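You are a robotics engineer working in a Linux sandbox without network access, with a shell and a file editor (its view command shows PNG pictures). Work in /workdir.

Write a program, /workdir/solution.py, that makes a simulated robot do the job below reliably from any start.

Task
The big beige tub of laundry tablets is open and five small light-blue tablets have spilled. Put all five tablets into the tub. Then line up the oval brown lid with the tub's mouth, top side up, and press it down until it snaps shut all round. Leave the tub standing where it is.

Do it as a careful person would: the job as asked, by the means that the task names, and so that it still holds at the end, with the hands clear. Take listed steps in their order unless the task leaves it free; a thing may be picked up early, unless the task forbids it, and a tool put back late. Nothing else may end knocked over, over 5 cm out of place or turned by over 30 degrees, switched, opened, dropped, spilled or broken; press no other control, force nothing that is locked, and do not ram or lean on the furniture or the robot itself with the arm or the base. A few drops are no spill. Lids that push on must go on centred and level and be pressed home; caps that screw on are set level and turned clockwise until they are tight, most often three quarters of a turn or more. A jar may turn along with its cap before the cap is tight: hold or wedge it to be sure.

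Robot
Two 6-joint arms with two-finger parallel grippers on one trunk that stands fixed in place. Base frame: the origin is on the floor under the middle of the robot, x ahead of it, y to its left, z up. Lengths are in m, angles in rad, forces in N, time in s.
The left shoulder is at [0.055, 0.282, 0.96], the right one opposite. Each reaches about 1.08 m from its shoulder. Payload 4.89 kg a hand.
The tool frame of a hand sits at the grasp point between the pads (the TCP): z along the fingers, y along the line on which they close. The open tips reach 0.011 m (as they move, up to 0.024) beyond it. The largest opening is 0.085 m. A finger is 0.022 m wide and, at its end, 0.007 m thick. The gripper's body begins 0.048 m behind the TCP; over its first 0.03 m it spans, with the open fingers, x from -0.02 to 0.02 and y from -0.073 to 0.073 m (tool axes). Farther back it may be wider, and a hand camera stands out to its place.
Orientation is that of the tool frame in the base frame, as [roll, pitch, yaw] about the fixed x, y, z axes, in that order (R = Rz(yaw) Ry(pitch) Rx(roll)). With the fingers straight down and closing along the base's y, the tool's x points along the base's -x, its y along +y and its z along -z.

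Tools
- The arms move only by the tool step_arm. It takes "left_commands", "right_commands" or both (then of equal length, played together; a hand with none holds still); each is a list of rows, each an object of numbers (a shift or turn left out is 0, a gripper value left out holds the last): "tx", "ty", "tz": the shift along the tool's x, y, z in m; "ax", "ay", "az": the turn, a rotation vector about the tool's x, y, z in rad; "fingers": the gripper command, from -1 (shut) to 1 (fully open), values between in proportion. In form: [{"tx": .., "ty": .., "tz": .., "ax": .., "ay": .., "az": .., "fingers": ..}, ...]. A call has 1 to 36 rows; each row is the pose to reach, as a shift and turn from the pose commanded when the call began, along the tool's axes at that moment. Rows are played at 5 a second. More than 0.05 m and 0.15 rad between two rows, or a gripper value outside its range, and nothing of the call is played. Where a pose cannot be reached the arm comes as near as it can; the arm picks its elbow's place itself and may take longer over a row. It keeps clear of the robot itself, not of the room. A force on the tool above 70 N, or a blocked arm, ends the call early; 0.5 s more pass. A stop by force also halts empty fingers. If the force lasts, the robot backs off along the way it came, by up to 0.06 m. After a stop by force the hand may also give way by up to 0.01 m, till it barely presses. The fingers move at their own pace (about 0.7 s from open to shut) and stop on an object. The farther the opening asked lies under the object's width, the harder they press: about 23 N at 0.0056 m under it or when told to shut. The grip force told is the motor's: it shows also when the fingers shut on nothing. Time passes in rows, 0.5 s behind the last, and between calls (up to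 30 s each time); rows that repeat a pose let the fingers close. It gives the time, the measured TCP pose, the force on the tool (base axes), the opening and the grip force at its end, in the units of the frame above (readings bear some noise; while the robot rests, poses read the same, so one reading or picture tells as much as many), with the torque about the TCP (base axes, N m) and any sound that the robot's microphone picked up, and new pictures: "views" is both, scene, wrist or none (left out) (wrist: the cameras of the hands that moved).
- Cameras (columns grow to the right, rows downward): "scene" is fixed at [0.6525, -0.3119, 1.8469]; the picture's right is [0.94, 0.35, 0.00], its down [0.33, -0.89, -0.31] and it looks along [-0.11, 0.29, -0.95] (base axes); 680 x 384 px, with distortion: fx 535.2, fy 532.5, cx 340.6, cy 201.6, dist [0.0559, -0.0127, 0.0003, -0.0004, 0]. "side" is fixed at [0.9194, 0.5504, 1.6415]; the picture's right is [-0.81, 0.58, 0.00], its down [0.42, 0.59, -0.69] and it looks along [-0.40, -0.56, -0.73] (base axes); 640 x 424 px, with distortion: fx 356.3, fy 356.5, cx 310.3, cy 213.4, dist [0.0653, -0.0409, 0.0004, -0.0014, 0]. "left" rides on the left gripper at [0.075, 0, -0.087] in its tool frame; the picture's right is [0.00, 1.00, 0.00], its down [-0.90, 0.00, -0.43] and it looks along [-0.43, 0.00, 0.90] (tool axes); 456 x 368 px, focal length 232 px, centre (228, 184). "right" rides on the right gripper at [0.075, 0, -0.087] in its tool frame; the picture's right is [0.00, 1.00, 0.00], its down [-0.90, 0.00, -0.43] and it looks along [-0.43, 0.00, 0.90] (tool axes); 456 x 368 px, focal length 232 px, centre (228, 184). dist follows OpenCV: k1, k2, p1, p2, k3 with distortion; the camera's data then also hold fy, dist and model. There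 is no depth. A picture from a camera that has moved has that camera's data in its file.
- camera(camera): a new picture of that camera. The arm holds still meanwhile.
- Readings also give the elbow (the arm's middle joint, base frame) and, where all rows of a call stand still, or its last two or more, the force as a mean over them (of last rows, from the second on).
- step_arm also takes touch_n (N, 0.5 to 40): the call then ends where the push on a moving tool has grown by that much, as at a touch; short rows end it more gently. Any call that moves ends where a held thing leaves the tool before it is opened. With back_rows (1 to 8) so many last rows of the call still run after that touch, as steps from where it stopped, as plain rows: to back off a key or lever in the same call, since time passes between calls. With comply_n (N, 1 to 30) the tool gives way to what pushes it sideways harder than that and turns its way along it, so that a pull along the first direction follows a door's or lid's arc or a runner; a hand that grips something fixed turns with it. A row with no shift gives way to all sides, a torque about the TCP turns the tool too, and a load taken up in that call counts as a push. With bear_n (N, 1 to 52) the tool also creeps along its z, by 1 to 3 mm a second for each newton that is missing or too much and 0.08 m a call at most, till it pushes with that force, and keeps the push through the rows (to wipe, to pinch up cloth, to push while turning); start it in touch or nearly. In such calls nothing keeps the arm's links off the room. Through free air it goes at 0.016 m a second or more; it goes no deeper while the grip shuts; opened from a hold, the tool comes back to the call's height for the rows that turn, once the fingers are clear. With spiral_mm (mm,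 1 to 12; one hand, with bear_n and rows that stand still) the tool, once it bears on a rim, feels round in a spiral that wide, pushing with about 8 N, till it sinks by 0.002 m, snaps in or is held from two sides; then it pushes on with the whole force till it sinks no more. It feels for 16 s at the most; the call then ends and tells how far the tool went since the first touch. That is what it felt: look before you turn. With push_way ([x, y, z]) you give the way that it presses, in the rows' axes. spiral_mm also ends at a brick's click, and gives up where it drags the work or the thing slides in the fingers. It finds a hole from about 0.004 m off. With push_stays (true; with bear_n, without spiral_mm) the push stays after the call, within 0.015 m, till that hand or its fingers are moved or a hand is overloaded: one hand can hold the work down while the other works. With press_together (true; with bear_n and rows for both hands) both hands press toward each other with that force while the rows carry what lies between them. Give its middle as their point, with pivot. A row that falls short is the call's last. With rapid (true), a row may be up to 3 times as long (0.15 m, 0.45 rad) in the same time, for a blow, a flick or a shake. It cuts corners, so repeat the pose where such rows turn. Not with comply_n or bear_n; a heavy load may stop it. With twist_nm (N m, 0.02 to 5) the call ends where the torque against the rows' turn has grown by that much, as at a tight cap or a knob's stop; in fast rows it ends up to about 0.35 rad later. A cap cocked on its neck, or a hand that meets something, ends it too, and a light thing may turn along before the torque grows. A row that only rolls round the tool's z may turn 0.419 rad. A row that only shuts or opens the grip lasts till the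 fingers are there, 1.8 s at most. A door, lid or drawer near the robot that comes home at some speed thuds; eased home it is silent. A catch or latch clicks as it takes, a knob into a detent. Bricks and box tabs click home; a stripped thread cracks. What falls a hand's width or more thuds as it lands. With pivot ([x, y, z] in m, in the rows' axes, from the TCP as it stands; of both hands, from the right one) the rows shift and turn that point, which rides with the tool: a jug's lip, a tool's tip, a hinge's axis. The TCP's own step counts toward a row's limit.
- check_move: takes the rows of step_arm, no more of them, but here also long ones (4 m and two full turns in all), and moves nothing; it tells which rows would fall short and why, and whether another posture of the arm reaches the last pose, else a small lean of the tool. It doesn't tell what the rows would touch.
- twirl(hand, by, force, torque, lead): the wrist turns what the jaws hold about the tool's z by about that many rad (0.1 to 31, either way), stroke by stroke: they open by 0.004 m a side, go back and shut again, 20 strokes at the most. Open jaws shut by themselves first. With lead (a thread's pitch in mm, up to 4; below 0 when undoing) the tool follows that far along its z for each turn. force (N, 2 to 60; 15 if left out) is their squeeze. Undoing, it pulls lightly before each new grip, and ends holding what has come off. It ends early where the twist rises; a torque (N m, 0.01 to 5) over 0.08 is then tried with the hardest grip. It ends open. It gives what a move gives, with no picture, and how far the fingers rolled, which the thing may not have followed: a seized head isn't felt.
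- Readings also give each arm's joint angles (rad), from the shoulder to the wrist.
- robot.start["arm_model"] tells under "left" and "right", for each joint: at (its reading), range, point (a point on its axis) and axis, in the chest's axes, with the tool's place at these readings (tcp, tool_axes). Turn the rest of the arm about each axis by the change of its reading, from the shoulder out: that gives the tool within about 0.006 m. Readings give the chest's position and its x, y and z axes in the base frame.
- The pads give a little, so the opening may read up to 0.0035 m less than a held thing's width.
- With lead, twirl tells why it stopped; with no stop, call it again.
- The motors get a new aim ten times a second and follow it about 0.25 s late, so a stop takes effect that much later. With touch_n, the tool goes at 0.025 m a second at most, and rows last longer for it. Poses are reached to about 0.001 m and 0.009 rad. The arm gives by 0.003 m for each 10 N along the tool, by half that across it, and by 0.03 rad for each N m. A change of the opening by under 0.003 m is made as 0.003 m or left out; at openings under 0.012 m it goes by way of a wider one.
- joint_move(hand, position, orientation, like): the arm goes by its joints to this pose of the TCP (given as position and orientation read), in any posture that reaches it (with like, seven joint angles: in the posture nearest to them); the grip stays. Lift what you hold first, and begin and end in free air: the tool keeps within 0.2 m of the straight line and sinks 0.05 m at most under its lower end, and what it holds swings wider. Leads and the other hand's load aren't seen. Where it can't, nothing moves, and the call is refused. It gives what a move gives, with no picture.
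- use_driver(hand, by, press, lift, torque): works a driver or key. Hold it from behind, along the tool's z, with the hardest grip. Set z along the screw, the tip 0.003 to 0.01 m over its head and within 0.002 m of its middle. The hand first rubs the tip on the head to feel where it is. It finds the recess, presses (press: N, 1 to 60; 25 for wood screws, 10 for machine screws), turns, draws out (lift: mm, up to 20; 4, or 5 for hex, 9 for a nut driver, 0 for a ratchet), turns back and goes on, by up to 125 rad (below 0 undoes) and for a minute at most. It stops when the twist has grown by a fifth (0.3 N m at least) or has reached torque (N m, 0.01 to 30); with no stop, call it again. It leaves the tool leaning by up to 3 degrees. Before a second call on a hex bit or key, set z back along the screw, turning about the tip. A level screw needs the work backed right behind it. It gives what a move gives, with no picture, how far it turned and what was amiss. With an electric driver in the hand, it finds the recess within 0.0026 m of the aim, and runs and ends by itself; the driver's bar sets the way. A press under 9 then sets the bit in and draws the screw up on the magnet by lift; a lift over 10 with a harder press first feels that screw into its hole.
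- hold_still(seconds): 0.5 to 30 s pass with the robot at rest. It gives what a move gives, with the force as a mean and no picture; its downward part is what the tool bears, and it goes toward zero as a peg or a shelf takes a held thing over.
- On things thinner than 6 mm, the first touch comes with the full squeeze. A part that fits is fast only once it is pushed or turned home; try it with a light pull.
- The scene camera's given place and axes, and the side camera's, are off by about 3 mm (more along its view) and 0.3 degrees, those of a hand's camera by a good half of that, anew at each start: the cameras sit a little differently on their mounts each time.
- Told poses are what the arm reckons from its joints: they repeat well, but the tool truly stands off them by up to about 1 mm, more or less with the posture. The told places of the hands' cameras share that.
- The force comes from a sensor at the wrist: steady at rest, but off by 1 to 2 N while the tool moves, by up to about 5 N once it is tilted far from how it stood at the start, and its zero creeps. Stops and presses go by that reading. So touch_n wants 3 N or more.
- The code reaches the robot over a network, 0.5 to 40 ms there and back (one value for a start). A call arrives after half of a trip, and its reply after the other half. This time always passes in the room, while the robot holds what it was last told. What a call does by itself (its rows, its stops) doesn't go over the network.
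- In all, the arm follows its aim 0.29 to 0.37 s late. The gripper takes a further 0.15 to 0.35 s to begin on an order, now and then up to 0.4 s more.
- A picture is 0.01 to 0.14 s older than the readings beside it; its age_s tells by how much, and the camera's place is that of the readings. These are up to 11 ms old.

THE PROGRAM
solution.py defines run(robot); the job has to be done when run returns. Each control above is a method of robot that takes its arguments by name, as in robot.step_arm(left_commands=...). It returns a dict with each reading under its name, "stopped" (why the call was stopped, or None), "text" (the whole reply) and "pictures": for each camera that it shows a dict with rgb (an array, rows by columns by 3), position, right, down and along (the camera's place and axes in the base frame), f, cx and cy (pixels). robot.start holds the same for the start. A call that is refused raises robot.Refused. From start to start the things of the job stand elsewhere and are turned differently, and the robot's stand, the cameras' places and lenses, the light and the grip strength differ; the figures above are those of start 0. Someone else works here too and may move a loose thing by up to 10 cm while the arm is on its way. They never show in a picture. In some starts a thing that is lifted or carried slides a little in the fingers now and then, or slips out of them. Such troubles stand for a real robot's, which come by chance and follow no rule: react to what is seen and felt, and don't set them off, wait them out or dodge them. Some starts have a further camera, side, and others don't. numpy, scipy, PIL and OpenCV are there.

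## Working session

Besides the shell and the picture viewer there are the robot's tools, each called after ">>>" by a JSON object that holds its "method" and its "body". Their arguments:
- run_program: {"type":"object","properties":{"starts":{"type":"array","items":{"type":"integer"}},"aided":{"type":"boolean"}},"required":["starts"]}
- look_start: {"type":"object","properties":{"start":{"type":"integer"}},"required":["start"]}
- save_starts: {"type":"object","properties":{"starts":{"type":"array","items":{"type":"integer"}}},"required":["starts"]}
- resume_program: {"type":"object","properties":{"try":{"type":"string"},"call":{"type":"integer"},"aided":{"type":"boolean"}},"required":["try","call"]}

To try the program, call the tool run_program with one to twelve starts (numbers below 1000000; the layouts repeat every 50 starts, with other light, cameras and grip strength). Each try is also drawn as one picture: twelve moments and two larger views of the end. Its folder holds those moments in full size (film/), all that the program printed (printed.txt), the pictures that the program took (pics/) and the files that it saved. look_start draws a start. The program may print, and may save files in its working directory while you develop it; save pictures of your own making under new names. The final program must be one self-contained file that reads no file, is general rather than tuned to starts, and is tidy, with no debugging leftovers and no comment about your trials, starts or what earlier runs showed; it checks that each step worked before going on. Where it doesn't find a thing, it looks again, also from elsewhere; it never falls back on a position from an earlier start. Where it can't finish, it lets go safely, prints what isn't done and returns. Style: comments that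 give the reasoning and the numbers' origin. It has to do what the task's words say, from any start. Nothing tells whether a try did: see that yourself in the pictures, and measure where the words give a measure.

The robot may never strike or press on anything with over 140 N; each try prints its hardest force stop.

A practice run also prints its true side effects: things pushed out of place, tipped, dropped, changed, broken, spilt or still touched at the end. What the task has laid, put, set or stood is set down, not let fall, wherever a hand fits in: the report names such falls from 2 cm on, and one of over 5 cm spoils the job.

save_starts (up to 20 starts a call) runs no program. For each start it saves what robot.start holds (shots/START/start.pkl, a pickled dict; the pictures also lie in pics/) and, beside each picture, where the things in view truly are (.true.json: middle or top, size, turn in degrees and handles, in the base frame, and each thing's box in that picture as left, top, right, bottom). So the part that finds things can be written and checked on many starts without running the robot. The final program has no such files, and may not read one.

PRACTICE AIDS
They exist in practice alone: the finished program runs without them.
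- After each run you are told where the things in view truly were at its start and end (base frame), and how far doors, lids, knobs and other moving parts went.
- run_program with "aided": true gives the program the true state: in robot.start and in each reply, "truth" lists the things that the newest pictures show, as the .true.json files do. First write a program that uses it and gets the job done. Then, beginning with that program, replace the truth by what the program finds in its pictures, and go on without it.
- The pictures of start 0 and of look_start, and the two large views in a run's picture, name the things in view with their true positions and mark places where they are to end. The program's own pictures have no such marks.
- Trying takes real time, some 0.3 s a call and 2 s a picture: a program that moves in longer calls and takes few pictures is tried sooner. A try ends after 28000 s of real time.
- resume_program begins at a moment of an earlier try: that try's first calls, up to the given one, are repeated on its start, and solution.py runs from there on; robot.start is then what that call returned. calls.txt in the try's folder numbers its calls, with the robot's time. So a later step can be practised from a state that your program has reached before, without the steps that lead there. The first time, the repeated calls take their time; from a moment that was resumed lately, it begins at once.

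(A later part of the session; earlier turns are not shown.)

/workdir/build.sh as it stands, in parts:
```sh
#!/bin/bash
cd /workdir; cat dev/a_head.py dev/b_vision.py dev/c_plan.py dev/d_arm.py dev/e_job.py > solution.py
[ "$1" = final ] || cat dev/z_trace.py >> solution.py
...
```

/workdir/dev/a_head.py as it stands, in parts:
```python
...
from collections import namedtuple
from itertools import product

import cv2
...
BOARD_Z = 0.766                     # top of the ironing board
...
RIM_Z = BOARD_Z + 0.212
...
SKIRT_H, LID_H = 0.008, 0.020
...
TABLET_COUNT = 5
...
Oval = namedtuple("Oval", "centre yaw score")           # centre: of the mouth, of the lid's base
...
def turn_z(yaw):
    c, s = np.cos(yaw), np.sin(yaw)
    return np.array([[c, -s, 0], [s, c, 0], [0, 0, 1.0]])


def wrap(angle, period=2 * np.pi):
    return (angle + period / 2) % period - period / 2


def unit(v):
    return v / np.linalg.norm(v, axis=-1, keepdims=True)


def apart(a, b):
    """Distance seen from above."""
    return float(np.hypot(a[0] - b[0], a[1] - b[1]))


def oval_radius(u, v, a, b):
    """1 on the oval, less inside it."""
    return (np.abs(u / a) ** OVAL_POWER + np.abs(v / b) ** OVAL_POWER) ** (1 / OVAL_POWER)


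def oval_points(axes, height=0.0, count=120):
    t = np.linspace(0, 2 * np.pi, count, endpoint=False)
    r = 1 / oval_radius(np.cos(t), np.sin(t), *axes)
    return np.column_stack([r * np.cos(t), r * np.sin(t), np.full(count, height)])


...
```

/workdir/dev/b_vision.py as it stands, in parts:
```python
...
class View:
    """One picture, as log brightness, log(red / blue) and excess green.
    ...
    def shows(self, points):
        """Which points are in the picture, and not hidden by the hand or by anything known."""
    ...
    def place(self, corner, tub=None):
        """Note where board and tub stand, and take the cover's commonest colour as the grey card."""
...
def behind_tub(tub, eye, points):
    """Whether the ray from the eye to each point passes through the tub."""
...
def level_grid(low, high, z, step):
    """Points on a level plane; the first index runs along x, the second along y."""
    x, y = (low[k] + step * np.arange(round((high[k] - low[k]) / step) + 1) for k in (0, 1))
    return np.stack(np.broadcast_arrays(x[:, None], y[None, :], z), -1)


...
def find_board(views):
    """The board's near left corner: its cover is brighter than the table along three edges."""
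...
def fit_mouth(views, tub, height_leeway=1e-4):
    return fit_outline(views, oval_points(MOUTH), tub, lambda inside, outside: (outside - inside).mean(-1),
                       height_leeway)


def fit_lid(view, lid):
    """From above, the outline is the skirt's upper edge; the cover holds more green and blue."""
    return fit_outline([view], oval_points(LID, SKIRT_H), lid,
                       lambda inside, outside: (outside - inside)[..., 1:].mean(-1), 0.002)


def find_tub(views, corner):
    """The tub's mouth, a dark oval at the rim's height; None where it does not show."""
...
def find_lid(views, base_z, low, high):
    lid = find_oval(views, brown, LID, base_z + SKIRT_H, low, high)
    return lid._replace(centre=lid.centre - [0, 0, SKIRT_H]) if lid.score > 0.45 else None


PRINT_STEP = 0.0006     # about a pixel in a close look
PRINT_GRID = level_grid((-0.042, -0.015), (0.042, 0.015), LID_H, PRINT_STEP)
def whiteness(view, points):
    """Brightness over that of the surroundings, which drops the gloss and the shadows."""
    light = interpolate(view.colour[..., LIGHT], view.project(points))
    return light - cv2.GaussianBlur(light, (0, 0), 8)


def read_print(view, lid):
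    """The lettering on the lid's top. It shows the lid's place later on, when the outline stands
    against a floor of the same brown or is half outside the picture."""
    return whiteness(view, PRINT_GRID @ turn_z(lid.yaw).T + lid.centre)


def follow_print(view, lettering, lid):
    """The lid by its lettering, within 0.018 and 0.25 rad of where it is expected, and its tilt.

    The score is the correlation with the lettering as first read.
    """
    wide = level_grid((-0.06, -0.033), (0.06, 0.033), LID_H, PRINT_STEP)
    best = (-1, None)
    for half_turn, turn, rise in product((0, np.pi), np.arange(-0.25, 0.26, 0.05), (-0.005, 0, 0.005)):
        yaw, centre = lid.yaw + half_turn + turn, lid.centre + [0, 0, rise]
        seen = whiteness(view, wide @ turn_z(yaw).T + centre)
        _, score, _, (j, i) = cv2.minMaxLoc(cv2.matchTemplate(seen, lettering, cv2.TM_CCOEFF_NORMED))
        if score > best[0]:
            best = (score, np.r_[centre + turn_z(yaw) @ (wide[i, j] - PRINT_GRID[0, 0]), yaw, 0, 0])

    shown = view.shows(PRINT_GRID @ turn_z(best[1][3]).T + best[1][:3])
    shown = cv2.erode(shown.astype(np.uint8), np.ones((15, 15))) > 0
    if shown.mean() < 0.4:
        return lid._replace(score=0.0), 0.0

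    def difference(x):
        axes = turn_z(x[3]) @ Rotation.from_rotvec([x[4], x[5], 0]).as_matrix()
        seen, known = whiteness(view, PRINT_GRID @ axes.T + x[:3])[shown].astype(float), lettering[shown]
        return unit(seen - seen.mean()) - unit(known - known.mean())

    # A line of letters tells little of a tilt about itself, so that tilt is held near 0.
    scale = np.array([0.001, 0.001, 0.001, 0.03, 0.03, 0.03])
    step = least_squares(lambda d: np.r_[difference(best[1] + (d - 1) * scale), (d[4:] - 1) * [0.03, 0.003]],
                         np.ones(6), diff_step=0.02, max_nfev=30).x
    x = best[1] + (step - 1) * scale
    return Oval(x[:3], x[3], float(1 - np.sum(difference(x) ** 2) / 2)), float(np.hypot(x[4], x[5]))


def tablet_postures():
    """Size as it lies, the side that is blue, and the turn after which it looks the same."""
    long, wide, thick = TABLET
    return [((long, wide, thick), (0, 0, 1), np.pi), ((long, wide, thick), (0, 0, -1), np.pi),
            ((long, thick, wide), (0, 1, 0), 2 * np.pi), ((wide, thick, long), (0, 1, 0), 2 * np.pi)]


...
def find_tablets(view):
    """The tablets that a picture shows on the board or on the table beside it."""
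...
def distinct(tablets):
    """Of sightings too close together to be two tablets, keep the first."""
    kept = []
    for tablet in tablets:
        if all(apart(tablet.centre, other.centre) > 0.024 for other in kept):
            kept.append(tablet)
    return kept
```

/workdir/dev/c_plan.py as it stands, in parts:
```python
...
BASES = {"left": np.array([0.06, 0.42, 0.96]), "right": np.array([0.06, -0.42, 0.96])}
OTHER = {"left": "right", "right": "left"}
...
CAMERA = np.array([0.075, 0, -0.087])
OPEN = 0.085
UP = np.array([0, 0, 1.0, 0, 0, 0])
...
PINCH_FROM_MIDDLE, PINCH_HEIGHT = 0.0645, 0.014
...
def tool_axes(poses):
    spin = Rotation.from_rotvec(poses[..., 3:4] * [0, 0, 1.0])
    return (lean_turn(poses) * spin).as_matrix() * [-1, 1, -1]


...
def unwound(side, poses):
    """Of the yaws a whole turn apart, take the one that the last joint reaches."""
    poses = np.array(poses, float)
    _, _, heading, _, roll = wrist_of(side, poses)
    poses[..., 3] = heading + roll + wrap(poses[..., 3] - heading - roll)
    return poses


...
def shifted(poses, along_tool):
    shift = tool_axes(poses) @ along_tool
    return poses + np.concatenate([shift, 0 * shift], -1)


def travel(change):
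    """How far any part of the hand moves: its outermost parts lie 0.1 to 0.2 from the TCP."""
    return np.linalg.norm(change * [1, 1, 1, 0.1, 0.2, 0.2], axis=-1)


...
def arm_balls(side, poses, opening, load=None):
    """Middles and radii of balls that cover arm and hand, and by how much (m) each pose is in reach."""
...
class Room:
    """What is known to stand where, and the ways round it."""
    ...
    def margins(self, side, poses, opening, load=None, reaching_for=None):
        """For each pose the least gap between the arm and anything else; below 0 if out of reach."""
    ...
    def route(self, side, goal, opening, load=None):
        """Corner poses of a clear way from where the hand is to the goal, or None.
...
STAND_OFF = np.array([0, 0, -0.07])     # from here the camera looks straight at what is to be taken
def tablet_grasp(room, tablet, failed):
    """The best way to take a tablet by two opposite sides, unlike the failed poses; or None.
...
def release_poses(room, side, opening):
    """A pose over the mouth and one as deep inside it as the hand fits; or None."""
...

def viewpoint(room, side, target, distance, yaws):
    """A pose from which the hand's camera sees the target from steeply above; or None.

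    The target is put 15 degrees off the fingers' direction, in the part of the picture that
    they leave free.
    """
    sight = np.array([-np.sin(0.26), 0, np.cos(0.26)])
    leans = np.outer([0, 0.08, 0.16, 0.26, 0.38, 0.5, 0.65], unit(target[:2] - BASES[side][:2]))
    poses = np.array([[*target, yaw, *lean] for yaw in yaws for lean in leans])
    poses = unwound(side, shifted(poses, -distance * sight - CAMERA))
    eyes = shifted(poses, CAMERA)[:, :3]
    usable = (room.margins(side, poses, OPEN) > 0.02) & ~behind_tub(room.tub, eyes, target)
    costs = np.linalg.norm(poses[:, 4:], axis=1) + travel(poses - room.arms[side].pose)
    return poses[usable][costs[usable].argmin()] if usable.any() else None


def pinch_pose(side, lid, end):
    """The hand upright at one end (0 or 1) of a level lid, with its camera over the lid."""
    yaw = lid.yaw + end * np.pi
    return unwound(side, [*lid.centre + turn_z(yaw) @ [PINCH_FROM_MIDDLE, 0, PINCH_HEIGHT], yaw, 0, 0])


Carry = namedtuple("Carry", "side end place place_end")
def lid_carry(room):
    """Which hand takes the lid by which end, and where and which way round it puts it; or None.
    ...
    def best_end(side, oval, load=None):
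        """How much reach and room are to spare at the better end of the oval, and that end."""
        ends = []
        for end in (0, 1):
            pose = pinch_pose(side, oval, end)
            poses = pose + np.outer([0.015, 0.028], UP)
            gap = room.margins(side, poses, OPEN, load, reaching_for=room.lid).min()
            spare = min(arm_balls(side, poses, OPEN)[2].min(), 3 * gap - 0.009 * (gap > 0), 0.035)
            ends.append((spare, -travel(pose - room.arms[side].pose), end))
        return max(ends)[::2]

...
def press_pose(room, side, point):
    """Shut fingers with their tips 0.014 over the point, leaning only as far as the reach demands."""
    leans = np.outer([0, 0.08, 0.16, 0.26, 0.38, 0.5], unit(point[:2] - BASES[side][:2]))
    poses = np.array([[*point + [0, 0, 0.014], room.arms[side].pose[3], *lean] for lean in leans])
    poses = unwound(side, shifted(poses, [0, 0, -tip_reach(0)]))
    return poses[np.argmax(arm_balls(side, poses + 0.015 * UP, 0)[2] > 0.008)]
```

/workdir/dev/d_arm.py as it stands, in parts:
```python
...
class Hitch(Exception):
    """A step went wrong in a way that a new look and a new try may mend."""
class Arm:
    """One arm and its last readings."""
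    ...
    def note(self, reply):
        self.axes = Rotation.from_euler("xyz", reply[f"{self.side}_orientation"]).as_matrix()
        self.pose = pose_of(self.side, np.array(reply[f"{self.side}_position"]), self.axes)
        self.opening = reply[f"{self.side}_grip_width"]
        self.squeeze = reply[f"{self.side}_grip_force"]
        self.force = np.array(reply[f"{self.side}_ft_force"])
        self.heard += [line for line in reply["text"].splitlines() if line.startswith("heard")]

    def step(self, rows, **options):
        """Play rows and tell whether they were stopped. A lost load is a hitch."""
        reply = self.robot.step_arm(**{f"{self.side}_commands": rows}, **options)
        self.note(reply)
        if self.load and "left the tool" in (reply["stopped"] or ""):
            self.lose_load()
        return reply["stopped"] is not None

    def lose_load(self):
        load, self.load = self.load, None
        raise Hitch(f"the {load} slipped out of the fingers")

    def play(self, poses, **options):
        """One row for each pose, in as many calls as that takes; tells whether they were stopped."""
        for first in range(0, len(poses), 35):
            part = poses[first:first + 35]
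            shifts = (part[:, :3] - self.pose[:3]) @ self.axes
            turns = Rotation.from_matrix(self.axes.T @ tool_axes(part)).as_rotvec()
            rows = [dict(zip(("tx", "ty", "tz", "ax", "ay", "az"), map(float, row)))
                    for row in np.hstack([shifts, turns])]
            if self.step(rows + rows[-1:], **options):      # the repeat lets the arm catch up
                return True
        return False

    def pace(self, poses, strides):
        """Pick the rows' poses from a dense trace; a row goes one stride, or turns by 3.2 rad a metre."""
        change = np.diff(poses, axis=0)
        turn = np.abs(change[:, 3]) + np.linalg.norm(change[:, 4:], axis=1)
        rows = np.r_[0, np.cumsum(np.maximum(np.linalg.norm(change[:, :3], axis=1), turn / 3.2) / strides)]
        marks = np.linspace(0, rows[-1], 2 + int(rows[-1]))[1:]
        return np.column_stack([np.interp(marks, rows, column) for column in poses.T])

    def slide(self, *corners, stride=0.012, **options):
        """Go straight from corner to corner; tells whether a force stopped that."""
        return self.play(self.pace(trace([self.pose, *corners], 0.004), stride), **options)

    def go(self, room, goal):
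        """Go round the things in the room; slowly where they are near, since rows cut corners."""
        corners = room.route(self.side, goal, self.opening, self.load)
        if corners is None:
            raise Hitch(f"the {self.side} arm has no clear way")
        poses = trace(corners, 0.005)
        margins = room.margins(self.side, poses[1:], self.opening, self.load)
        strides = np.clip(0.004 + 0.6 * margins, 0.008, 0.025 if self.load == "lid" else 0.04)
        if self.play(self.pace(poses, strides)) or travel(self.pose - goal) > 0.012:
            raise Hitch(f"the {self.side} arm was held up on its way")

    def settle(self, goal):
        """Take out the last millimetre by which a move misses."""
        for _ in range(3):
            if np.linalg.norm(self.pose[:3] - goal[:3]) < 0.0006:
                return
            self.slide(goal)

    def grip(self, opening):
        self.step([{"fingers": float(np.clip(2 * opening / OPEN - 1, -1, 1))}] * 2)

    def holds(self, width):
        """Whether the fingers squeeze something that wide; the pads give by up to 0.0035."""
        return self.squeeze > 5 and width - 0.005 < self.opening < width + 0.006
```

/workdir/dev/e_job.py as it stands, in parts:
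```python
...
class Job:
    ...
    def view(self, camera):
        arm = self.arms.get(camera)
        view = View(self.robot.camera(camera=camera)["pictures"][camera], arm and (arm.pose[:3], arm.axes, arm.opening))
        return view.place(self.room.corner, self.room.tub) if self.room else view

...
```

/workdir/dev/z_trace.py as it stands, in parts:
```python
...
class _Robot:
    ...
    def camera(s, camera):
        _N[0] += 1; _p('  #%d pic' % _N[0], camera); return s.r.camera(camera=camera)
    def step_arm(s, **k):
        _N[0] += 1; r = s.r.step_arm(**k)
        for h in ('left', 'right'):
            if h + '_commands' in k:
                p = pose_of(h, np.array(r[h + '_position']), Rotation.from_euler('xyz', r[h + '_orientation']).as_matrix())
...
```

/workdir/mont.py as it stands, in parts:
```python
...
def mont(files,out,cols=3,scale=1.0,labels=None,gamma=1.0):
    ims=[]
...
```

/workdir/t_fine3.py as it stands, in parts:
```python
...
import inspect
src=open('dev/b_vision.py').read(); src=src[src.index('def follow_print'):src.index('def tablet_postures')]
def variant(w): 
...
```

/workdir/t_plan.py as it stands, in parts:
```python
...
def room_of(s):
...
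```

```bash
cd /workdir && python -c "
from mont import mont
P='runs/011_start1/pics/'
mont([P+'017_left.png',P+'076_left.png',P+'089_right.png',P+'092_right.png',P+'102_right.png',P+'107_right.png'],'v/in.png',3,1.0,gamma=0.6)"
```

```text
(no output)
```

View /workdir/v/in.png

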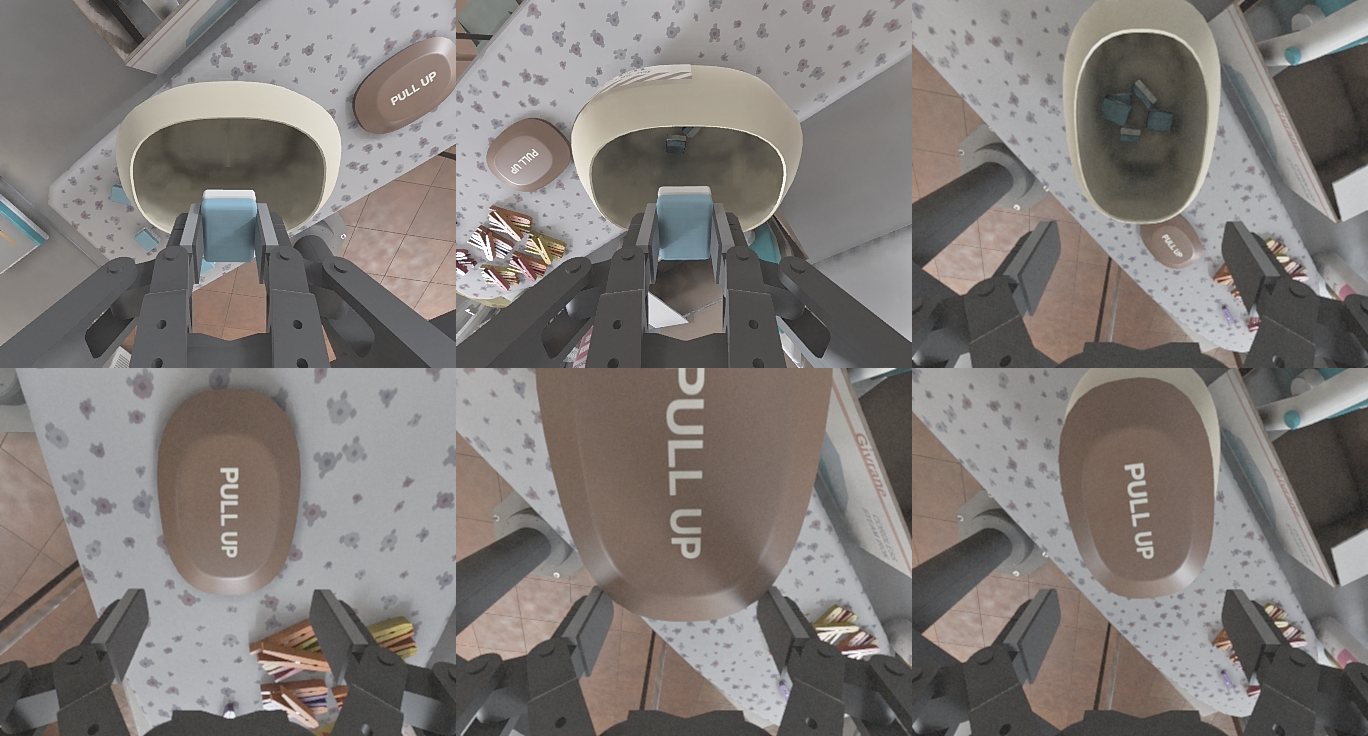

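```bash
cd /workdir && cp -r dev dev_bak1 && python - <<'EOF'
import re
def sub(f,old,new):
    s=open(f).read(); assert s.count(old)==1,(f,old[:50],s.count(old)); open(f,'w').write(s.replace(old,new))
def between(f,a,b,new):
    s=open(f).read(); i=s.index(a); j=s.index(b,i) if b else len(s); open(f,'w').write(s[:i]+new+s[j:])

between('dev/b_vision.py','def follow_print','def tablet_postures','''def follow_print(view, lettering, lid):
    """The level lid by its lettering, within 0.018 and 0.25 rad of where it is expected.

    The score is the correlation with the lettering as first read.
    """
    wide = level_grid((-0.06, -0.033), (0.06, 0.033), LID_H, PRINT_STEP)
    best = (-1, None)
    for half_turn, turn, rise in product((0, np.pi), np.arange(-0.25, 0.26, 0.05), (-0.005, 0, 0.005)):
        yaw, centre = lid.yaw + half_turn + turn, lid.centre + [0, 0, rise]
        seen = whiteness(view, wide @ turn_z(yaw).T + centre)
        _, score, _, (j, i) = cv2.minMaxLoc(cv2.matchTemplate(seen, lettering, cv2.TM_CCOEFF_NORMED))
        if score > best[0]:
            best = (score, np.r_[centre + turn_z(yaw) @ (wide[i, j] - PRINT_GRID[0, 0]), yaw])

    shown = view.shows(PRINT_GRID @ turn_z(best[1][3]).T + best[1][:3])
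    shown = cv2.erode(shown.astype(np.uint8), np.ones((15, 15))) > 0
    if shown.mean() < 0.4:
        return lid._replace(score=0.0)

    def difference(x):
        seen, known = whiteness(view, PRINT_GRID @ turn_z(x[3]).T + x[:3])[shown].astype(float), lettering[shown]
        return unit(seen - seen.mean()) - unit(known - known.mean())

    # Counted from 1 in these units, the solver's trial steps are 0.02 mm and 0.0006 rad.
    units = np.array([0.001, 0.001, 0.001, 0.03])
    steps = least_squares(lambda d: difference(best[1] + (d - 1) * units), np.ones(4), diff_step=0.02, max_nfev=30).x
    x = best[1] + (steps - 1) * units
    return Oval(x[:3], lid.yaw + wrap(x[3] - lid.yaw, np.pi), float(1 - np.sum(difference(x) ** 2) / 2))


''')

between('dev/c_plan.py','def viewpoint','def pinch_pose','''def viewpoint(room, side, target, distance, yaws):
    """A pose from which the hand's camera sees the target from steeply above; or None.

    The target is best put 15 degrees off the fingers' direction, in the middle of the part of the
    picture that they leave free. Where there is no room for that, the hand stands higher or leans.
    """
    outward = unit(target[:2] - BASES[side][:2])
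    leans = [amount * outward for amount in (0, 0.08, 0.16, 0.26, 0.38, 0.5, 0.65)]
    leans += [amount * unit(room.tub.centre[:2] - target[:2] + 1e-6) for amount in (0.15, 0.3)]
    poses, costs = [], []
    for off, farther in product((0.26, 0.16, 0.06), (1, 1.2, 1.5)):
        aimed = np.array([[*target, yaw, *lean] for yaw in yaws for lean in leans])
        poses.append(shifted(aimed, farther * distance * np.array([np.sin(off), 0, -np.cos(off)]) - CAMERA))
        costs.append(np.linalg.norm(aimed[:, 4:], axis=1) + 2 * (0.26 - off) + 1.5 * (farther - 1))
    poses = unwound(side, np.concatenate(poses))
    costs = np.concatenate(costs) + travel(poses - room.arms[side].pose)
    eyes = shifted(poses, CAMERA)[:, :3]
    usable = (room.margins(side, poses, OPEN) > 0.015) & ~behind_tub(room.tub, eyes, target)
    return poses[usable][costs[usable].argmin()] if usable.any() else None


''')
sub('dev/c_plan.py','''            pose = pinch_pose(side, oval, end)
            poses = pose + np.outer([0.015, 0.028], UP)
            gap = room.margins(side, poses, OPEN, load, reaching_for=room.lid).min()
            spare = min(arm_balls(side, poses, OPEN)[2].min(), 3 * gap - 0.009 * (gap > 0), 0.035)
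''','''            # At the rim the fingers are meant to come near the tub, so it is judged from higher up.
            pose = pinch_pose(side, oval, end)
            poses = pose + np.outer([0.018 * (oval.centre[2] > RIM_Z - 0.01), 0.028], UP)
            gap = room.margins(side, poses, OPEN, load, reaching_for=room.lid).min()
            spare = min(arm_balls(side, poses, OPEN)[2].min(), 3 * (gap - 0.008), 0.035)
''')

between('dev/d_arm.py','    def step(self','    def lose_load','''    def step(self, rows, **options):
        """Play rows. Whatever stops them is a hitch."""
        reply = self.robot.step_arm(**{f"{self.side}_commands": rows}, **options)
        self.note(reply)
        if self.load and "left the tool" in (reply["stopped"] or ""):
            self.lose_load()
        if reply["stopped"]:
            raise Hitch(reply["stopped"].split(";")[0])

''')
between('dev/d_arm.py','    def play(self','    def pace','''    def play(self, poses, **options):
        """One row for each pose, in as many calls as that takes."""
        for first in range(0, len(poses), 35):
            part = poses[first:first + 35]
            shifts = (part[:, :3] - self.pose[:3]) @ self.axes
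            turns = Rotation.from_matrix(self.axes.T @ tool_axes(part)).as_rotvec()
            rows = [dict(zip(("tx", "ty", "tz", "ax", "ay", "az"), map(float, row)))
                    for row in np.hstack([shifts, turns])]
            self.step(rows + rows[-1:], **options)          # the repeat lets the arm catch up
        if travel(self.pose - poses[-1]) > 0.008:
            raise Hitch(f"the {self.side} arm was held up on its way")

''')
sub('dev/d_arm.py','''        """Go straight from corner to corner; tells whether a force stopped that."""
        return self.play(''','''        """Go straight from corner to corner."""
        self.play(''')
sub('dev/d_arm.py','''        if self.play(self.pace(poses, strides)) or travel(self.pose - goal) > 0.012:
            raise Hitch(f"the {self.side} arm was held up on its way")
''','''        self.play(self.pace(poses, strides))
''')
sub('dev/d_arm.py','''    def grip(self, opening):''','''    def sink(self, depth):
        """Aim that much farther down, or up, than so far. In touch this sets the force, not the place."""
        shifts = np.linspace(0, 1, 2 + int(abs(depth) / 0.005))[1:, None] * (-depth * self.axes[2])
        rows = [dict(zip(("tx", "ty", "tz"), map(float, shift))) for shift in shifts]
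        self.step(rows + rows[-1:])

    def grip(self, opening):''')
EOF
cat > t_lid.py <<'EOF'
from t_plan import *
for s in range(50):
    r=room_of(s); r.tablets=[]; t0=time.time(); c=lid_carry(r)
    if c is None: print(s,None); continue
    y=pinch_pose(c.side,c.place,c.place_end)[3]; y0=pinch_pose(c.side,r.lid,c.end)[3]
    v=viewpoint(r,c.side,c.place.centre,0.17,[y]); v0=viewpoint(r,c.side,r.lid.centre,0.17,[y0])
    m=r.margins(c.side,pinch_pose(c.side,r.lid,c.end)[None],OPEN,reaching_for=r.lid)[0]
    lid=r.lid; r.lid=None; r.arms[c.side].pose=pinch_pose(c.side,lid,c.end)+0.025*UP
    w=r.route(c.side,pinch_pose(c.side,c.place,c.place_end)+0.025*UP,0.079,'lid')
    print(s,c.side[0],'tub' if c.place is r.tub else c.place[:2],round(np.degrees(y0)),round(np.degrees(y)),[None if x is None else (round(np.degrees(np.hypot(*x[4:]))),round(x[2],2)) for x in(v0,v)],'m%d'%(m*1000),w is not None,'%.1f'%(time.time()-t0))
EOF
python t_lid.py 2>&1 | sed 's/np.float64//g' | paste - - | cut -c1-220
```

```text
0 r tub -90 -89 [(0, (0.84)), (0, (1.06))] m30 True 0.2	1 r tub -90 -125 [(0, (0.84)), (0, (1.06))] m27 True 0.2
2 r tub -90 -88 [(0, (0.84)), (0, (1.06))] m30 True 0.2	3 r tub -90 -90 [(0, (0.84)), (0, (1.06))] m30 True 0.2
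4 r tub -90 157 [(0, (0.84)), (5, (1.05))] m24 True 0.3	5 r tub -90 184 [(0, (0.84)), (0, (1.06))] m30 True 0.3
6 r tub -90 158 [(0, (0.84)), (0, (1.06))] m27 True 0.3	7 r tub -90 -105 [(0, (0.84)), (0, (1.06))] m27 True 0.2
8 r (array([ 0.69 , -0.262,  0.766]), 0) -90 0 [(0, (0.84)), (0, (0.84))] m27 True 0.1	9 r tub -90 -90 [(0, (0.84)), (0, (1.06))] m30 True 0.2
10 r tub -90 -5 [(0, (0.84)), (0, (1.06))] m30 True 0.2	11 r (array([ 0.74 , -0.212,  0.766]), 0) 90 0 [(0, (0.84)), (0, (0.84))] m32 True 0.1
12 r (array([ 0.71 , -0.242,  0.766]), 0) 90 0 [(0, (0.84)), (0, (0.84))] m32 True 0.2	13 r tub -90 -76 [(0, (0.84)), (0, (1.06))] m27 True 0.2
14 r tub -90 -90 [(0, (0.84)), (0, (1.06))] m27 True 0.2	15 r tub -90 6 [(0, (0.84)), (0, (1.06))] m30 True 0.2
16 r tub -90 -63 [(0, (0.84)), (0, (1.06))] m27 True 0.2	17 r tub -90 -10 [(0, (0.84)), (0, (1.06))] m30 True 0.2
18 r tub -90 -3 [(0, (0.84)), (0, (1.06))] m30 True 0.2	19 r tub -90 12 [(0, (0.84)), (0, (1.06))] m30 True 0.3
20 r tub -90 -88 [(0, (0.84)), (0, (1.06))] m30 True 0.2	21 r tub 90 177 [(0, (0.84)), (0, (1.06))] m32 True 0.2
22 l tub 90 65 [(0, (0.84)), (0, (1.06))] m19 True 0.2	23 l tub 90 118 [(0, (0.84)), (0, (1.06))] m29 True 0.3
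24 r tub -90 -90 [(0, (0.84)), (0, (1.06))] m30 True 0.2	25 r tub -90 -64 [(0, (0.84)), (0, (1.06))] m30 True 0.2
26 r tub -90 -105 [(0, (0.84)), (0, (1.06))] m30 True 0.2	27 r tub -90 -28 [(0, (0.84)), (0, (1.06))] m27 True 0.2
28 r tub -90 -97 [(0, (0.84)), (0, (1.06))] m30 True 0.2	29 r tub -90 -2 [(0, (0.84)), (0, (1.06))] m19 True 0.2
30 r tub -90 175 [(0, (0.84)), (0, (1.06))] m30 True 0.3	31 r tub -90 -87 [(0, (0.84)), (0, (1.06))] m30 True 0.2
32 r tub -90 181 [(0, (0.84)), (0, (1.06))] m27 True 0.3	33 r tub -90 -45 [(0, (0.84)), (0, (1.06))] m30 True 0.3
34 r tub -90 0 [(0, (0.84)), (0, (1.06))] m30 True 0.2	35 r tub -90 -90 [(0, (0.84)), (0, (1.06))] m30 True 0.2
36 r tub 90 -51 [(0, (0.84)), (0, (1.06))] m15 True 0.3	37 r tub -90 -57 [(0, (0.84)), (0, (1.06))] m30 True 0.2
38 r tub -90 -90 [(0, (0.84)), (0, (1.06))] m30 True 0.3	39 r tub -90 170 [(0, (0.84)), (5, (1.05))] m24 True 0.3
40 r tub -90 -73 [(0, (0.84)), (0, (1.06))] m30 True 0.3	41 r tub -90 -103 [(0, (0.84)), (0, (1.06))] m30 True 0.2
42 r tub -90 -105 [(0, (0.84)), (0, (1.06))] m27 True 0.2	43 l tub 90 132 [(0, (0.84)), (0, (1.06))] m17 True 0.3
44 r tub -90 -131 [(0, (0.84)), (0, (1.06))] m30 True 0.3	45 r tub -90 -78 [(0, (0.84)), (0, (1.06))] m30 True 0.2
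46 r tub -90 2 [(0, (0.84)), (0, (1.06))] m27 True 0.3	47 r tub -90 15 [(0, (0.84)), (0, (1.06))] m30 True 0.2
48 r tub 90 -16 [(0, (0.84)), (0, (1.06))] m32 True 0.3	49 r tub 90 154 [(0, (0.84)), (0, (1.06))] m32 True 0.3
```

```bash
cd /workdir && cat > dev/e_job.py <<'EOF'


# ------------------------------------------------------------------------------------------------
# The job
# ------------------------------------------------------------------------------------------------
# Resting here, high above everything, the hands are out of each other's way and see the board.
REST = {"left": np.array([0.40, 0.40, 1.22, 0, 0, 0]), "right": np.array([0.40, -0.36, 1.22, 0, 0, 0])}
LOOK = 0.17             # from this far the lid or the mouth just fills a hand camera's free part
PROUD = 0.002           # a centred lid rides this much above the rim until it is pressed home
CENTRED = 0.002         # a lid nearer than this to the mouth's middle settles there by itself
ALIGNED = 0.05
HARDEST_PRESS = 55      # a push fit takes up to 45; the robot stops at 70


class Unfinished(Exception):
    """The job cannot be brought to its end."""


class Job:
    def __init__(self, robot):
        self.robot = robot
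        self.arms = {side: Arm(robot, side) for side in BASES}
        self.room = None
        self.in_tub = 0
        self.failed_grasps = []
        self.taken_at = None        # the pose at which the present load was taken
        self.lettering = None
        self.carry = None           # how the lid was last carried
        self.lid_home = None        # and from where
        self.lid_shut = False

    # ---- looking ---------------------------------------------------------------------------------
    def view(self, camera):
        arm = self.arms.get(camera)
        view = View(self.robot.camera(camera=camera)["pictures"][camera], arm and (arm.pose[:3], arm.axes, arm.opening))
        return view.place(self.room.corner, self.room.tub) if self.room else view

    def all_views(self):
        return [self.view(camera) for camera in self.robot.start["pictures"]]

    def rest(self, arm):
        if travel(arm.pose - REST[arm.side]) > 0.02:
            arm.go(self.room, REST[arm.side])
        if arm.opening < OPEN - 0.003:
            arm.grip(OPEN)

    def use(self, side):
        """The arm on that side, once the other one is out of its way."""
        self.rest(self.arms[OTHER[side]])
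        return self.arms[side]

    def look_at(self, side, target, distance, yaws=np.arange(12) * np.pi / 6):
        """A picture of the target from that hand, or None where it cannot get a view."""
        arm = self.use(side)
        pose = viewpoint(self.room, side, target, distance, yaws)
        if pose is None:
            return None
        if arm.opening < OPEN - 0.003:
            arm.grip(OPEN)
        arm.go(self.room, pose)
        return self.view(side)

    def find_room(self):
        """Board and tub. Until they are known, the hands stay at their resting height."""
        for ahead, inward in ((0, 0), (0.2, 0.12), (0.3, 0), (-0.08, 0.15)):
            for side, arm in self.arms.items():
                arm.slide(REST[side] + [ahead, -np.sign(BASES[side][1]) * inward, 0, 0, 0, 0], stride=0.04)
            views = self.all_views()
            corner = find_board(views)
            tub = corner is not None and find_tub([view.place(corner) for view in views], corner)
            if tub:
                self.room = Room(self.arms, corner, tub)
                self.note_things(views)
                return
        raise Unfinished("the open tub is nowhere to be seen")

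    def note_things(self, views):
        """Lid and loose tablets, roughly, from wide views."""
        room = self.room
        views = [view.place(room.corner, room.tub) for view in views]
        sightings = [tablet for view in views for tablet in find_tablets(view)]
        room.tablets = distinct(sorted(sightings, key=lambda tablet: -tablet.score))
        lids = [find_lid(views, BOARD_Z, room.corner + [0.0, -0.9], room.corner + [0.34, 0.0])]
        if self.carry:
            lids.append(find_lid(views, RIM_Z, room.tub.centre[:2] - 0.05, room.tub.centre[:2] + 0.05))
        room.lid = max(filter(None, lids), key=lambda lid: lid.score, default=None)

    def survey(self):
        """Look over everything afresh, with the hands out of the way."""
        room = self.room
        for arm in self.arms.values():
            self.rest(arm)
        views = self.all_views()
        self.note_things(views)
        if room.lid is None or not on_tub(room.lid):
            # What a hand measured from close by is better than this, unless the tub has moved.
            tub = find_tub([view.place(room.corner) for view in views], room.corner)
            if tub and (apart(tub.centre, room.tub.centre) > 0.005 or abs(wrap(tub.yaw - room.tub.yaw, np.pi)) > 0.07):
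                room.tub = tub
                self.note_things(views)

    def note_tablets(self, view):
        """A near view replaces what was known of the tablets in it, and adds those farther off."""
        def plain_to_see(tablet):
            return (np.linalg.norm(tablet.centre - view.position) < 0.3
                    and view.shows(tablet.centre + oval_points((0.015, 0.015), count=6)).all())

        seen = find_tablets(view)
        self.room.tablets = distinct([tablet for tablet in seen if plain_to_see(tablet)]
                                     + [tablet for tablet in self.room.tablets if not plain_to_see(tablet)] + seen)

    def search_tablets(self):
        """Look all round the tub and along the board's edges from close by, till a tablet shows."""
        room = self.room
        places = [room.tub.centre[:2] + offset for offset in ((0, 0.2), (0.14, 0), (-0.14, 0), (0, -0.17))]
        places += [room.corner + offset for offset in ((0.05, 0), (0.33, 0), (0.36, -0.2), (0.1, -0.65))]
        for place in places:
            for side in sorted(BASES, key=lambda side: apart(place, BASES[side])):
                view = self.look_at(side, np.r_[place, BOARD_Z], 0.33)
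                if view:
                    self.note_tablets(view)
                    break
            if room.tablets:
                return

    # ---- tablets ---------------------------------------------------------------------------------
    def gather_tablets(self):
        for _ in range(4 * TABLET_COUNT):
            try:
                if self.in_tub >= TABLET_COUNT or not self.room.tablets:
                    self.survey()
                if self.in_tub < TABLET_COUNT and not self.room.tablets:
                    self.search_tablets()
                if not self.room.tablets:
                    return
                self.put_in_tub(self.take_tablet())
            except Hitch as hitch:
                self.recover(hitch)

    def next_tablet(self):
        """Of the surest sightings, the one farthest from the tub: that frees the way to the others."""
        room = self.room
        surest = sorted(room.tablets, key=lambda tablet: -tablet.score)[:max(TABLET_COUNT - self.in_tub, 1)]
        others = [tablet for tablet in room.tablets if all(tablet is not sure for sure in surest)]
        for tablet in sorted(surest, key=lambda tablet: -apart(tablet.centre, room.tub.centre)) + others:
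            grasp = tablet_grasp(room, tablet, self.failed_grasps)
            if grasp:
                return tablet, grasp
        raise Hitch("no hand can get at a tablet")

    def take_tablet(self):
        """Close in on a tablet, looking again at each stop; gives the arm that holds it."""
        room = self.room
        tablet, grasp = self.next_tablet()
        for _ in range(3):
            arm = self.use(grasp.side)
            if abs(arm.opening - grasp.opening) > 0.003:
                arm.grip(grasp.opening)
            arm.go(room, shifted(grasp.pose, STAND_OFF))
            view = self.view(arm.side)
            self.note_tablets(view)
            near = [seen for seen in room.tablets if apart(seen.centre, tablet.centre) < 0.13]
            if not near:
                raise Hitch("a tablet is not where it was seen")
            tablet = min(near, key=lambda seen: apart(seen.centre, tablet.centre))
            grasp = tablet_grasp(room, tablet, self.failed_grasps)
            if grasp is None:
                raise Hitch("no hand can get at a tablet")
            if grasp.side == arm.side and travel(shifted(grasp.pose, STAND_OFF) - arm.pose) < 0.03:
                break
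        else:
            raise Hitch("a tablet does not keep its place")

        if abs(arm.opening - grasp.opening) > 0.003:
            arm.grip(grasp.opening)
        self.failed_grasps.append(grasp.pose)       # until it has proved good
        arm.slide(shifted(grasp.pose, 0.8 * STAND_OFF), grasp.pose, touch_n=6)
        arm.grip(grasp.width - 0.008)
        if not arm.holds(grasp.width):
            arm.grip(grasp.opening)
            raise Hitch("the fingers missed a tablet")
        self.failed_grasps.pop()
        room.tablets = [other for other in room.tablets if other is not tablet]
        arm.load, self.taken_at = "tablet", grasp.pose
        arm.slide(grasp.pose + 0.006 * UP, shifted(grasp.pose, STAND_OFF) + 0.006 * UP)
        return arm

    def put_in_tub(self, arm):
        """Check the mouth from just above it, then let the tablet go as deep down as the hand fits."""
        room, width = self.room, arm.opening
        release = width + 0.012
        for _ in range(3):
            poses = release_poses(room, arm.side, release)
            if poses is None:
                raise Hitch(f"the {arm.side} hand cannot get into the tub")
            arm.go(room, poses[0])
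            view = self.view(arm.side)
            tub = fit_mouth([view], room.tub)
            if tub.score < 0.5:
                views = [view, self.view("scene"), self.view(OTHER[arm.side])]
                tub = find_tub([view.place(room.corner) for view in views], room.corner)
            if tub is None:
                raise Hitch("the tub's mouth does not show")
            room.tub, before = tub, room.tub
            if tub.score >= 0.5 and apart(tub.centre, before.centre) < 0.012:
                break
        else:
            raise Hitch("the tub does not keep its place")

        poses = release_poses(room, arm.side, release)
        if poses is None:
            raise Hitch(f"the {arm.side} hand cannot get into the tub")
        arm.slide(*poses, touch_n=5)
        if not arm.holds(width):
            arm.lose_load()
        arm.load = None
        arm.grip(release)
        self.in_tub += 1
        arm.slide(poses[0], stride=0.02)

    # ---- lid -------------------------------------------------------------------------------------
    def close_tub(self):
        for _ in range(10):
            try:
                if self.room.lid is None:
                    raise Hitch("the lid is not to be seen")
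                if not on_tub(self.room.lid):
                    self.carry_lid()
                elif not self.lid_lies_true():
                    self.lift_and_lay(self.room.tub)
                elif self.press_lid():
                    return
                else:
                    self.lift_and_lay(self.lid_home)        # so that the mouth can be measured anew
            except Hitch as hitch:
                self.recover(hitch)

    def carry_lid(self):
        """Bring the lid from the board to the tub, or to where the other hand can take it on."""
        room = self.room
        for arm in self.arms.values():
            self.rest(arm)
        carry = lid_carry(room)
        if carry is None:
            raise Hitch("no hand can bring the lid to the tub")
        if on_tub(carry.place):
            self.measure_mouth(carry.side, pinch_pose(carry.side, carry.place, carry.place_end)[3])
            carry = carry._replace(place=room.tub)
        if self.measure_lid(carry.side, pinch_pose(carry.side, room.lid, carry.end)[3]):
            self.carry, self.lid_home = carry, room.lid._replace(yaw=room.lid.yaw + (carry.end - carry.place_end) * np.pi)
            self.pinch_lid(self.arms[carry.side], carry.end)
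            self.lay_lid(self.arms[carry.side], carry.place, carry.place_end)

    def measure_mouth(self, side, yaw):
        """The hand that is to place the lid looks at the mouth turned as it will be then, so
        that its camera's error is the same in both measurements and drops out."""
        room = self.room
        view = self.look_at(side, room.tub.centre, LOOK, [yaw])
        tub = view and fit_mouth([view], fit_mouth([view], room.tub), 0.002)
        if not tub or tub.score < 0.6:
            raise Hitch("the tub's mouth does not show")
        room.tub = tub

    def measure_lid(self, side, yaw):
        """The lid where it lies; tells whether that is about where it was expected."""
        room, expected = self.room, self.room.lid
        view = self.look_at(side, expected.centre + [0, 0, SKIRT_H], LOOK, [yaw])
        lid = view and find_lid([view], expected.centre[2], expected.centre[:2] - 0.11, expected.centre[:2] + 0.11)
        if not lid:
            raise Hitch("the lid is not where it was seen")
        lid = lid._replace(yaw=expected.yaw + wrap(lid.yaw - expected.yaw, np.pi))
        if apart(lid.centre, expected.centre) > 0.015 or abs(lid.yaw - expected.yaw) > 0.25:
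            room.lid = lid
            return False
        lid = fit_lid(view, lid)
        if lid.score < 0.5:
            raise Hitch("the lid does not lie flat")
        self.lettering = read_print(view, lid)
        room.lid = lid._replace(centre=np.r_[lid.centre[:2], expected.centre[2]])
        return True

    def see_lid(self, view, expected):
        lid = view and follow_print(view, self.lettering, expected)
        if not lid or lid.score < 0.7:
            raise Hitch("the lid is not level where it should be")
        return lid

    def pinch_lid(self, arm, end):
        """Come down where the lid is narrower, slide in, pinch and lift. The width tells the depth:
        nearer the end the lid would squirt out, farther in the fingers do not fit."""
        room = self.room
        pinch = pinch_pose(arm.side, room.lid, end)
        outside = shifted(pinch, [-0.004, 0, 0])
        arm.go(room, outside + 0.028 * UP)
        arm.slide(outside, touch_n=5)
        for _ in range(3):
            arm.slide(pinch, stride=0.003)
            arm.settle(pinch)
            arm.grip(0.071)
            if arm.squeeze > 5 and arm.opening > 0.0772:
                arm.load, self.taken_at, room.lid = "lid", pinch, None
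                arm.slide(pinch + 0.025 * UP, stride=0.006)
                return
            short = (0.0795 - arm.opening) / 1.6    # the lid widens by 1.6 mm for each mm inward
            arm.grip(OPEN)
            pinch = shifted(pinch, [short, 0, 0])
        raise Hitch("the fingers get no hold of the lid")

    def lay_lid(self, arm, place, end):
        """Line the lid up by the picture, lower it to 0.001 over where it will rest, and let go.

        The pinch holds no push from below, so the lid is not pressed on while it is held.
        """
        rest_z = RIM_Z + PROUD if on_tub(place) else place.centre[2]
        seat = pinch_pose(arm.side, place, end)
        seat[2] = rest_z + PINCH_HEIGHT + 0.001
        arm.go(self.room, seat + 0.024 * UP)
        for above in (0.006, 0.0):
            in_hand = shifted(arm.pose, [PINCH_FROM_MIDDLE, 0, PINCH_HEIGHT])[:3]
            held = self.see_lid(self.view(arm.side), Oval(in_hand, arm.pose[3], 1))
            turn = wrap(place.yaw - held.yaw, np.pi)
            goal = np.r_[place.centre + turn_z(turn) @ (arm.pose[:3] - held.centre), arm.pose[3] + turn, 0, 0]
            goal[2] = seat[2] + above
            arm.slide(goal, stride=0.004)
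        arm.settle(goal)
        if not arm.holds(0.079):
            arm.lose_load()
        arm.load = None
        self.release(arm)
        self.room.lid = place
        arm.slide(goal + 0.025 * UP, stride=0.006)

    def release(self, arm):
        arm.grip(OPEN)

    def lid_lies_true(self):
        """Whether the lid lies on the rim centred and in line, seen from where the mouth was measured."""
        room, (side, _, _, end) = self.room, self.carry
        view = self.look_at(side, room.tub.centre, LOOK, [pinch_pose(side, room.tub, end)[3]])
        lid = self.see_lid(view, room.lid)
        askew, above = wrap(lid.yaw - room.tub.yaw, np.pi), lid.centre[2] - room.tub.centre[2]
        room.lid = Oval(np.r_[lid.centre[:2], RIM_Z + np.clip(above + 0.001, 0, 0.004)], room.tub.yaw + askew, lid.score)
        return apart(lid.centre, room.tub.centre) < CENTRED and abs(askew) < ALIGNED

    def lift_and_lay(self, place):
        """Take the loose lid off the rim by the end that was held before, and lay it down again."""
        arm = self.arms[self.carry.side]
        if arm.opening < OPEN - 0.003:
            arm.grip(OPEN)
        self.pinch_lid(arm, self.carry.place_end)
        self.lay_lid(arm, place, self.carry.place_end)

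    def press_lid(self):
        """Press the middle with shut fingers till the lid snaps, then each end as hard."""
        room, arm = self.room, self.arms[self.carry.side]
        arm.grip(0)
        arm.heard = []
        force = HARDEST_PRESS
        for along in (0, 0.036, -0.036):
            top = np.r_[room.tub.centre[:2], RIM_Z + LID_H] + turn_z(room.tub.yaw) @ [along, 0, 0]
            over = press_pose(room, arm.side, top)
            arm.go(room, over)
            idle, depth = arm.force[2], 0
            # Arm and fingers give by 0.001 for each 1.8 N, so a step of 0.004 adds 7 N.
            while arm.force[2] - idle < force and arm.pose[2] > over[2] - 0.02 and depth < 0.06:
                step = 0.004 if depth else 0.014
                arm.sink(step)
                depth += step
                if not self.lid_shut and any("snap" in sound for sound in arm.heard):
                    self.lid_shut, force = True, arm.force[2] - idle
            arm.sink(-depth - 0.015)
            if not self.lid_shut:
                break
        return self.lid_shut

    # ---- trouble and end -------------------------------------------------------------------------
    def let_go(self):
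        """Put a load back where it came from, and back each low hand off along its fingers."""
        for arm in self.arms.values():
            if arm.load:
                load = arm.load
                with suppress(Hitch):       # a touch or a slip ends the way down early
                    arm.go(self.room, shifted(self.taken_at, 0.4 * STAND_OFF))
                    arm.slide(self.taken_at + 0.001 * UP, touch_n=5)
                arm.load = None
                arm.grip(OPEN if load == "lid" else arm.opening + 0.012)
            if arm.pose[2] < RIM_Z + 0.045 and self.room.margins(arm.side, arm.pose[None], arm.opening)[0] < 0.02:
                arm.slide(shifted(arm.pose, 0.8 * STAND_OFF))

    def recover(self, hitch):
        for _ in range(3):
            print(f"Trying again: {hitch}.")
            try:
                self.let_go()
                self.survey()
                return
            except Hitch as another:
                hitch = another
        raise Unfinished(hitch)

    def report(self):
        if self.in_tub < TABLET_COUNT:
            print(f"Not done: only {self.in_tub} of {TABLET_COUNT} tablets are known to be in the tub.")
        if not self.lid_shut:
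            print("Not done: the lid is not shut.")


def run(robot):
    job = Job(robot)
    try:
        job.find_room()
        job.gather_tablets()
        job.close_tub()
        for arm in job.arms.values():
            job.rest(arm)
    except (Unfinished, Hitch, robot.Refused) as trouble:
        print(f"Stopped: {trouble}.")
    job.report()
EOF
python - <<'EOF'
def sub(f,old,new):
    s=open(f).read(); assert s.count(old)==1,(f,old[:50],s.count(old)); open(f,'w').write(s.replace(old,new))
sub('dev/a_head.py','from itertools import product\n','from contextlib import suppress\nfrom itertools import product\n')
sub('dev/a_head.py','def oval_radius','''def on_tub(oval):
    return oval.centre[2] > RIM_Z - 0.02


def oval_radius''')
sub('dev/c_plan.py','0.018 * (oval.centre[2] > RIM_Z - 0.01)','0.018 * on_tub(oval)')
EOF
cat > exp.sh <<'EOF'
#!/bin/bash
cd /workdir; cat dev/a_head.py dev/b_vision.py dev/c_plan.py dev/d_arm.py dev/e_job.py dev/$1 dev/z_trace.py > solution.py; python -m py_compile solution.py
EOF
chmod +x exp.sh
cat > dev/x1.py <<'EOF'

def tr(robot):
    T={t['name']:t for t in robot.r.camera(camera='right').get('truth',[])}; l=T.get('tablet tub lid'); t=T.get('laundry tablet tub')
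    return l and (l['centre'],l['yaw'],l.get('tilt')), t and (t['centre'][:2],t['yaw'])
def run(robot):
    job=Job(robot); job.room=room=Room(job.arms,np.array([0.57,0.282]),Oval(np.array([0.7912,-0.0517,0.978]),np.radians(55.9),1))
    room.lid=Oval(np.array([0.699,-0.297,BOARD_Z]),np.pi/2,1)
    job.carry_lid()
    true=room.tub
    for dx,dy in ((0,0),(0,0),(0,0.001),(0,-0.001),(0.001,0),(-0.001,0),(0,0.0018),(0,-0.0018),(0,0),None)[:-1]:
        ok=job.lid_lies_true(); l=room.lid
        print('   ->',ok,((l.centre-true.centre)@turn_z(true.yaw)*1000).round(1),round(np.degrees(l.yaw-true.yaw),1),tr(robot))
        print('offset',dx,dy)
        job.lift_and_lay(true._replace(centre=true.centre+turn_z(true.yaw)@[dx,dy,0]))
    ok=job.lid_lies_true(); l=room.lid
    print('   ->',ok,((l.centre-true.centre)@turn_z(true.yaw)*1000).round(1),round(np.degrees(l.yaw-true.yaw),1),tr(robot))
EOF
./exp.sh x1.py
```

```text
(no output)
```

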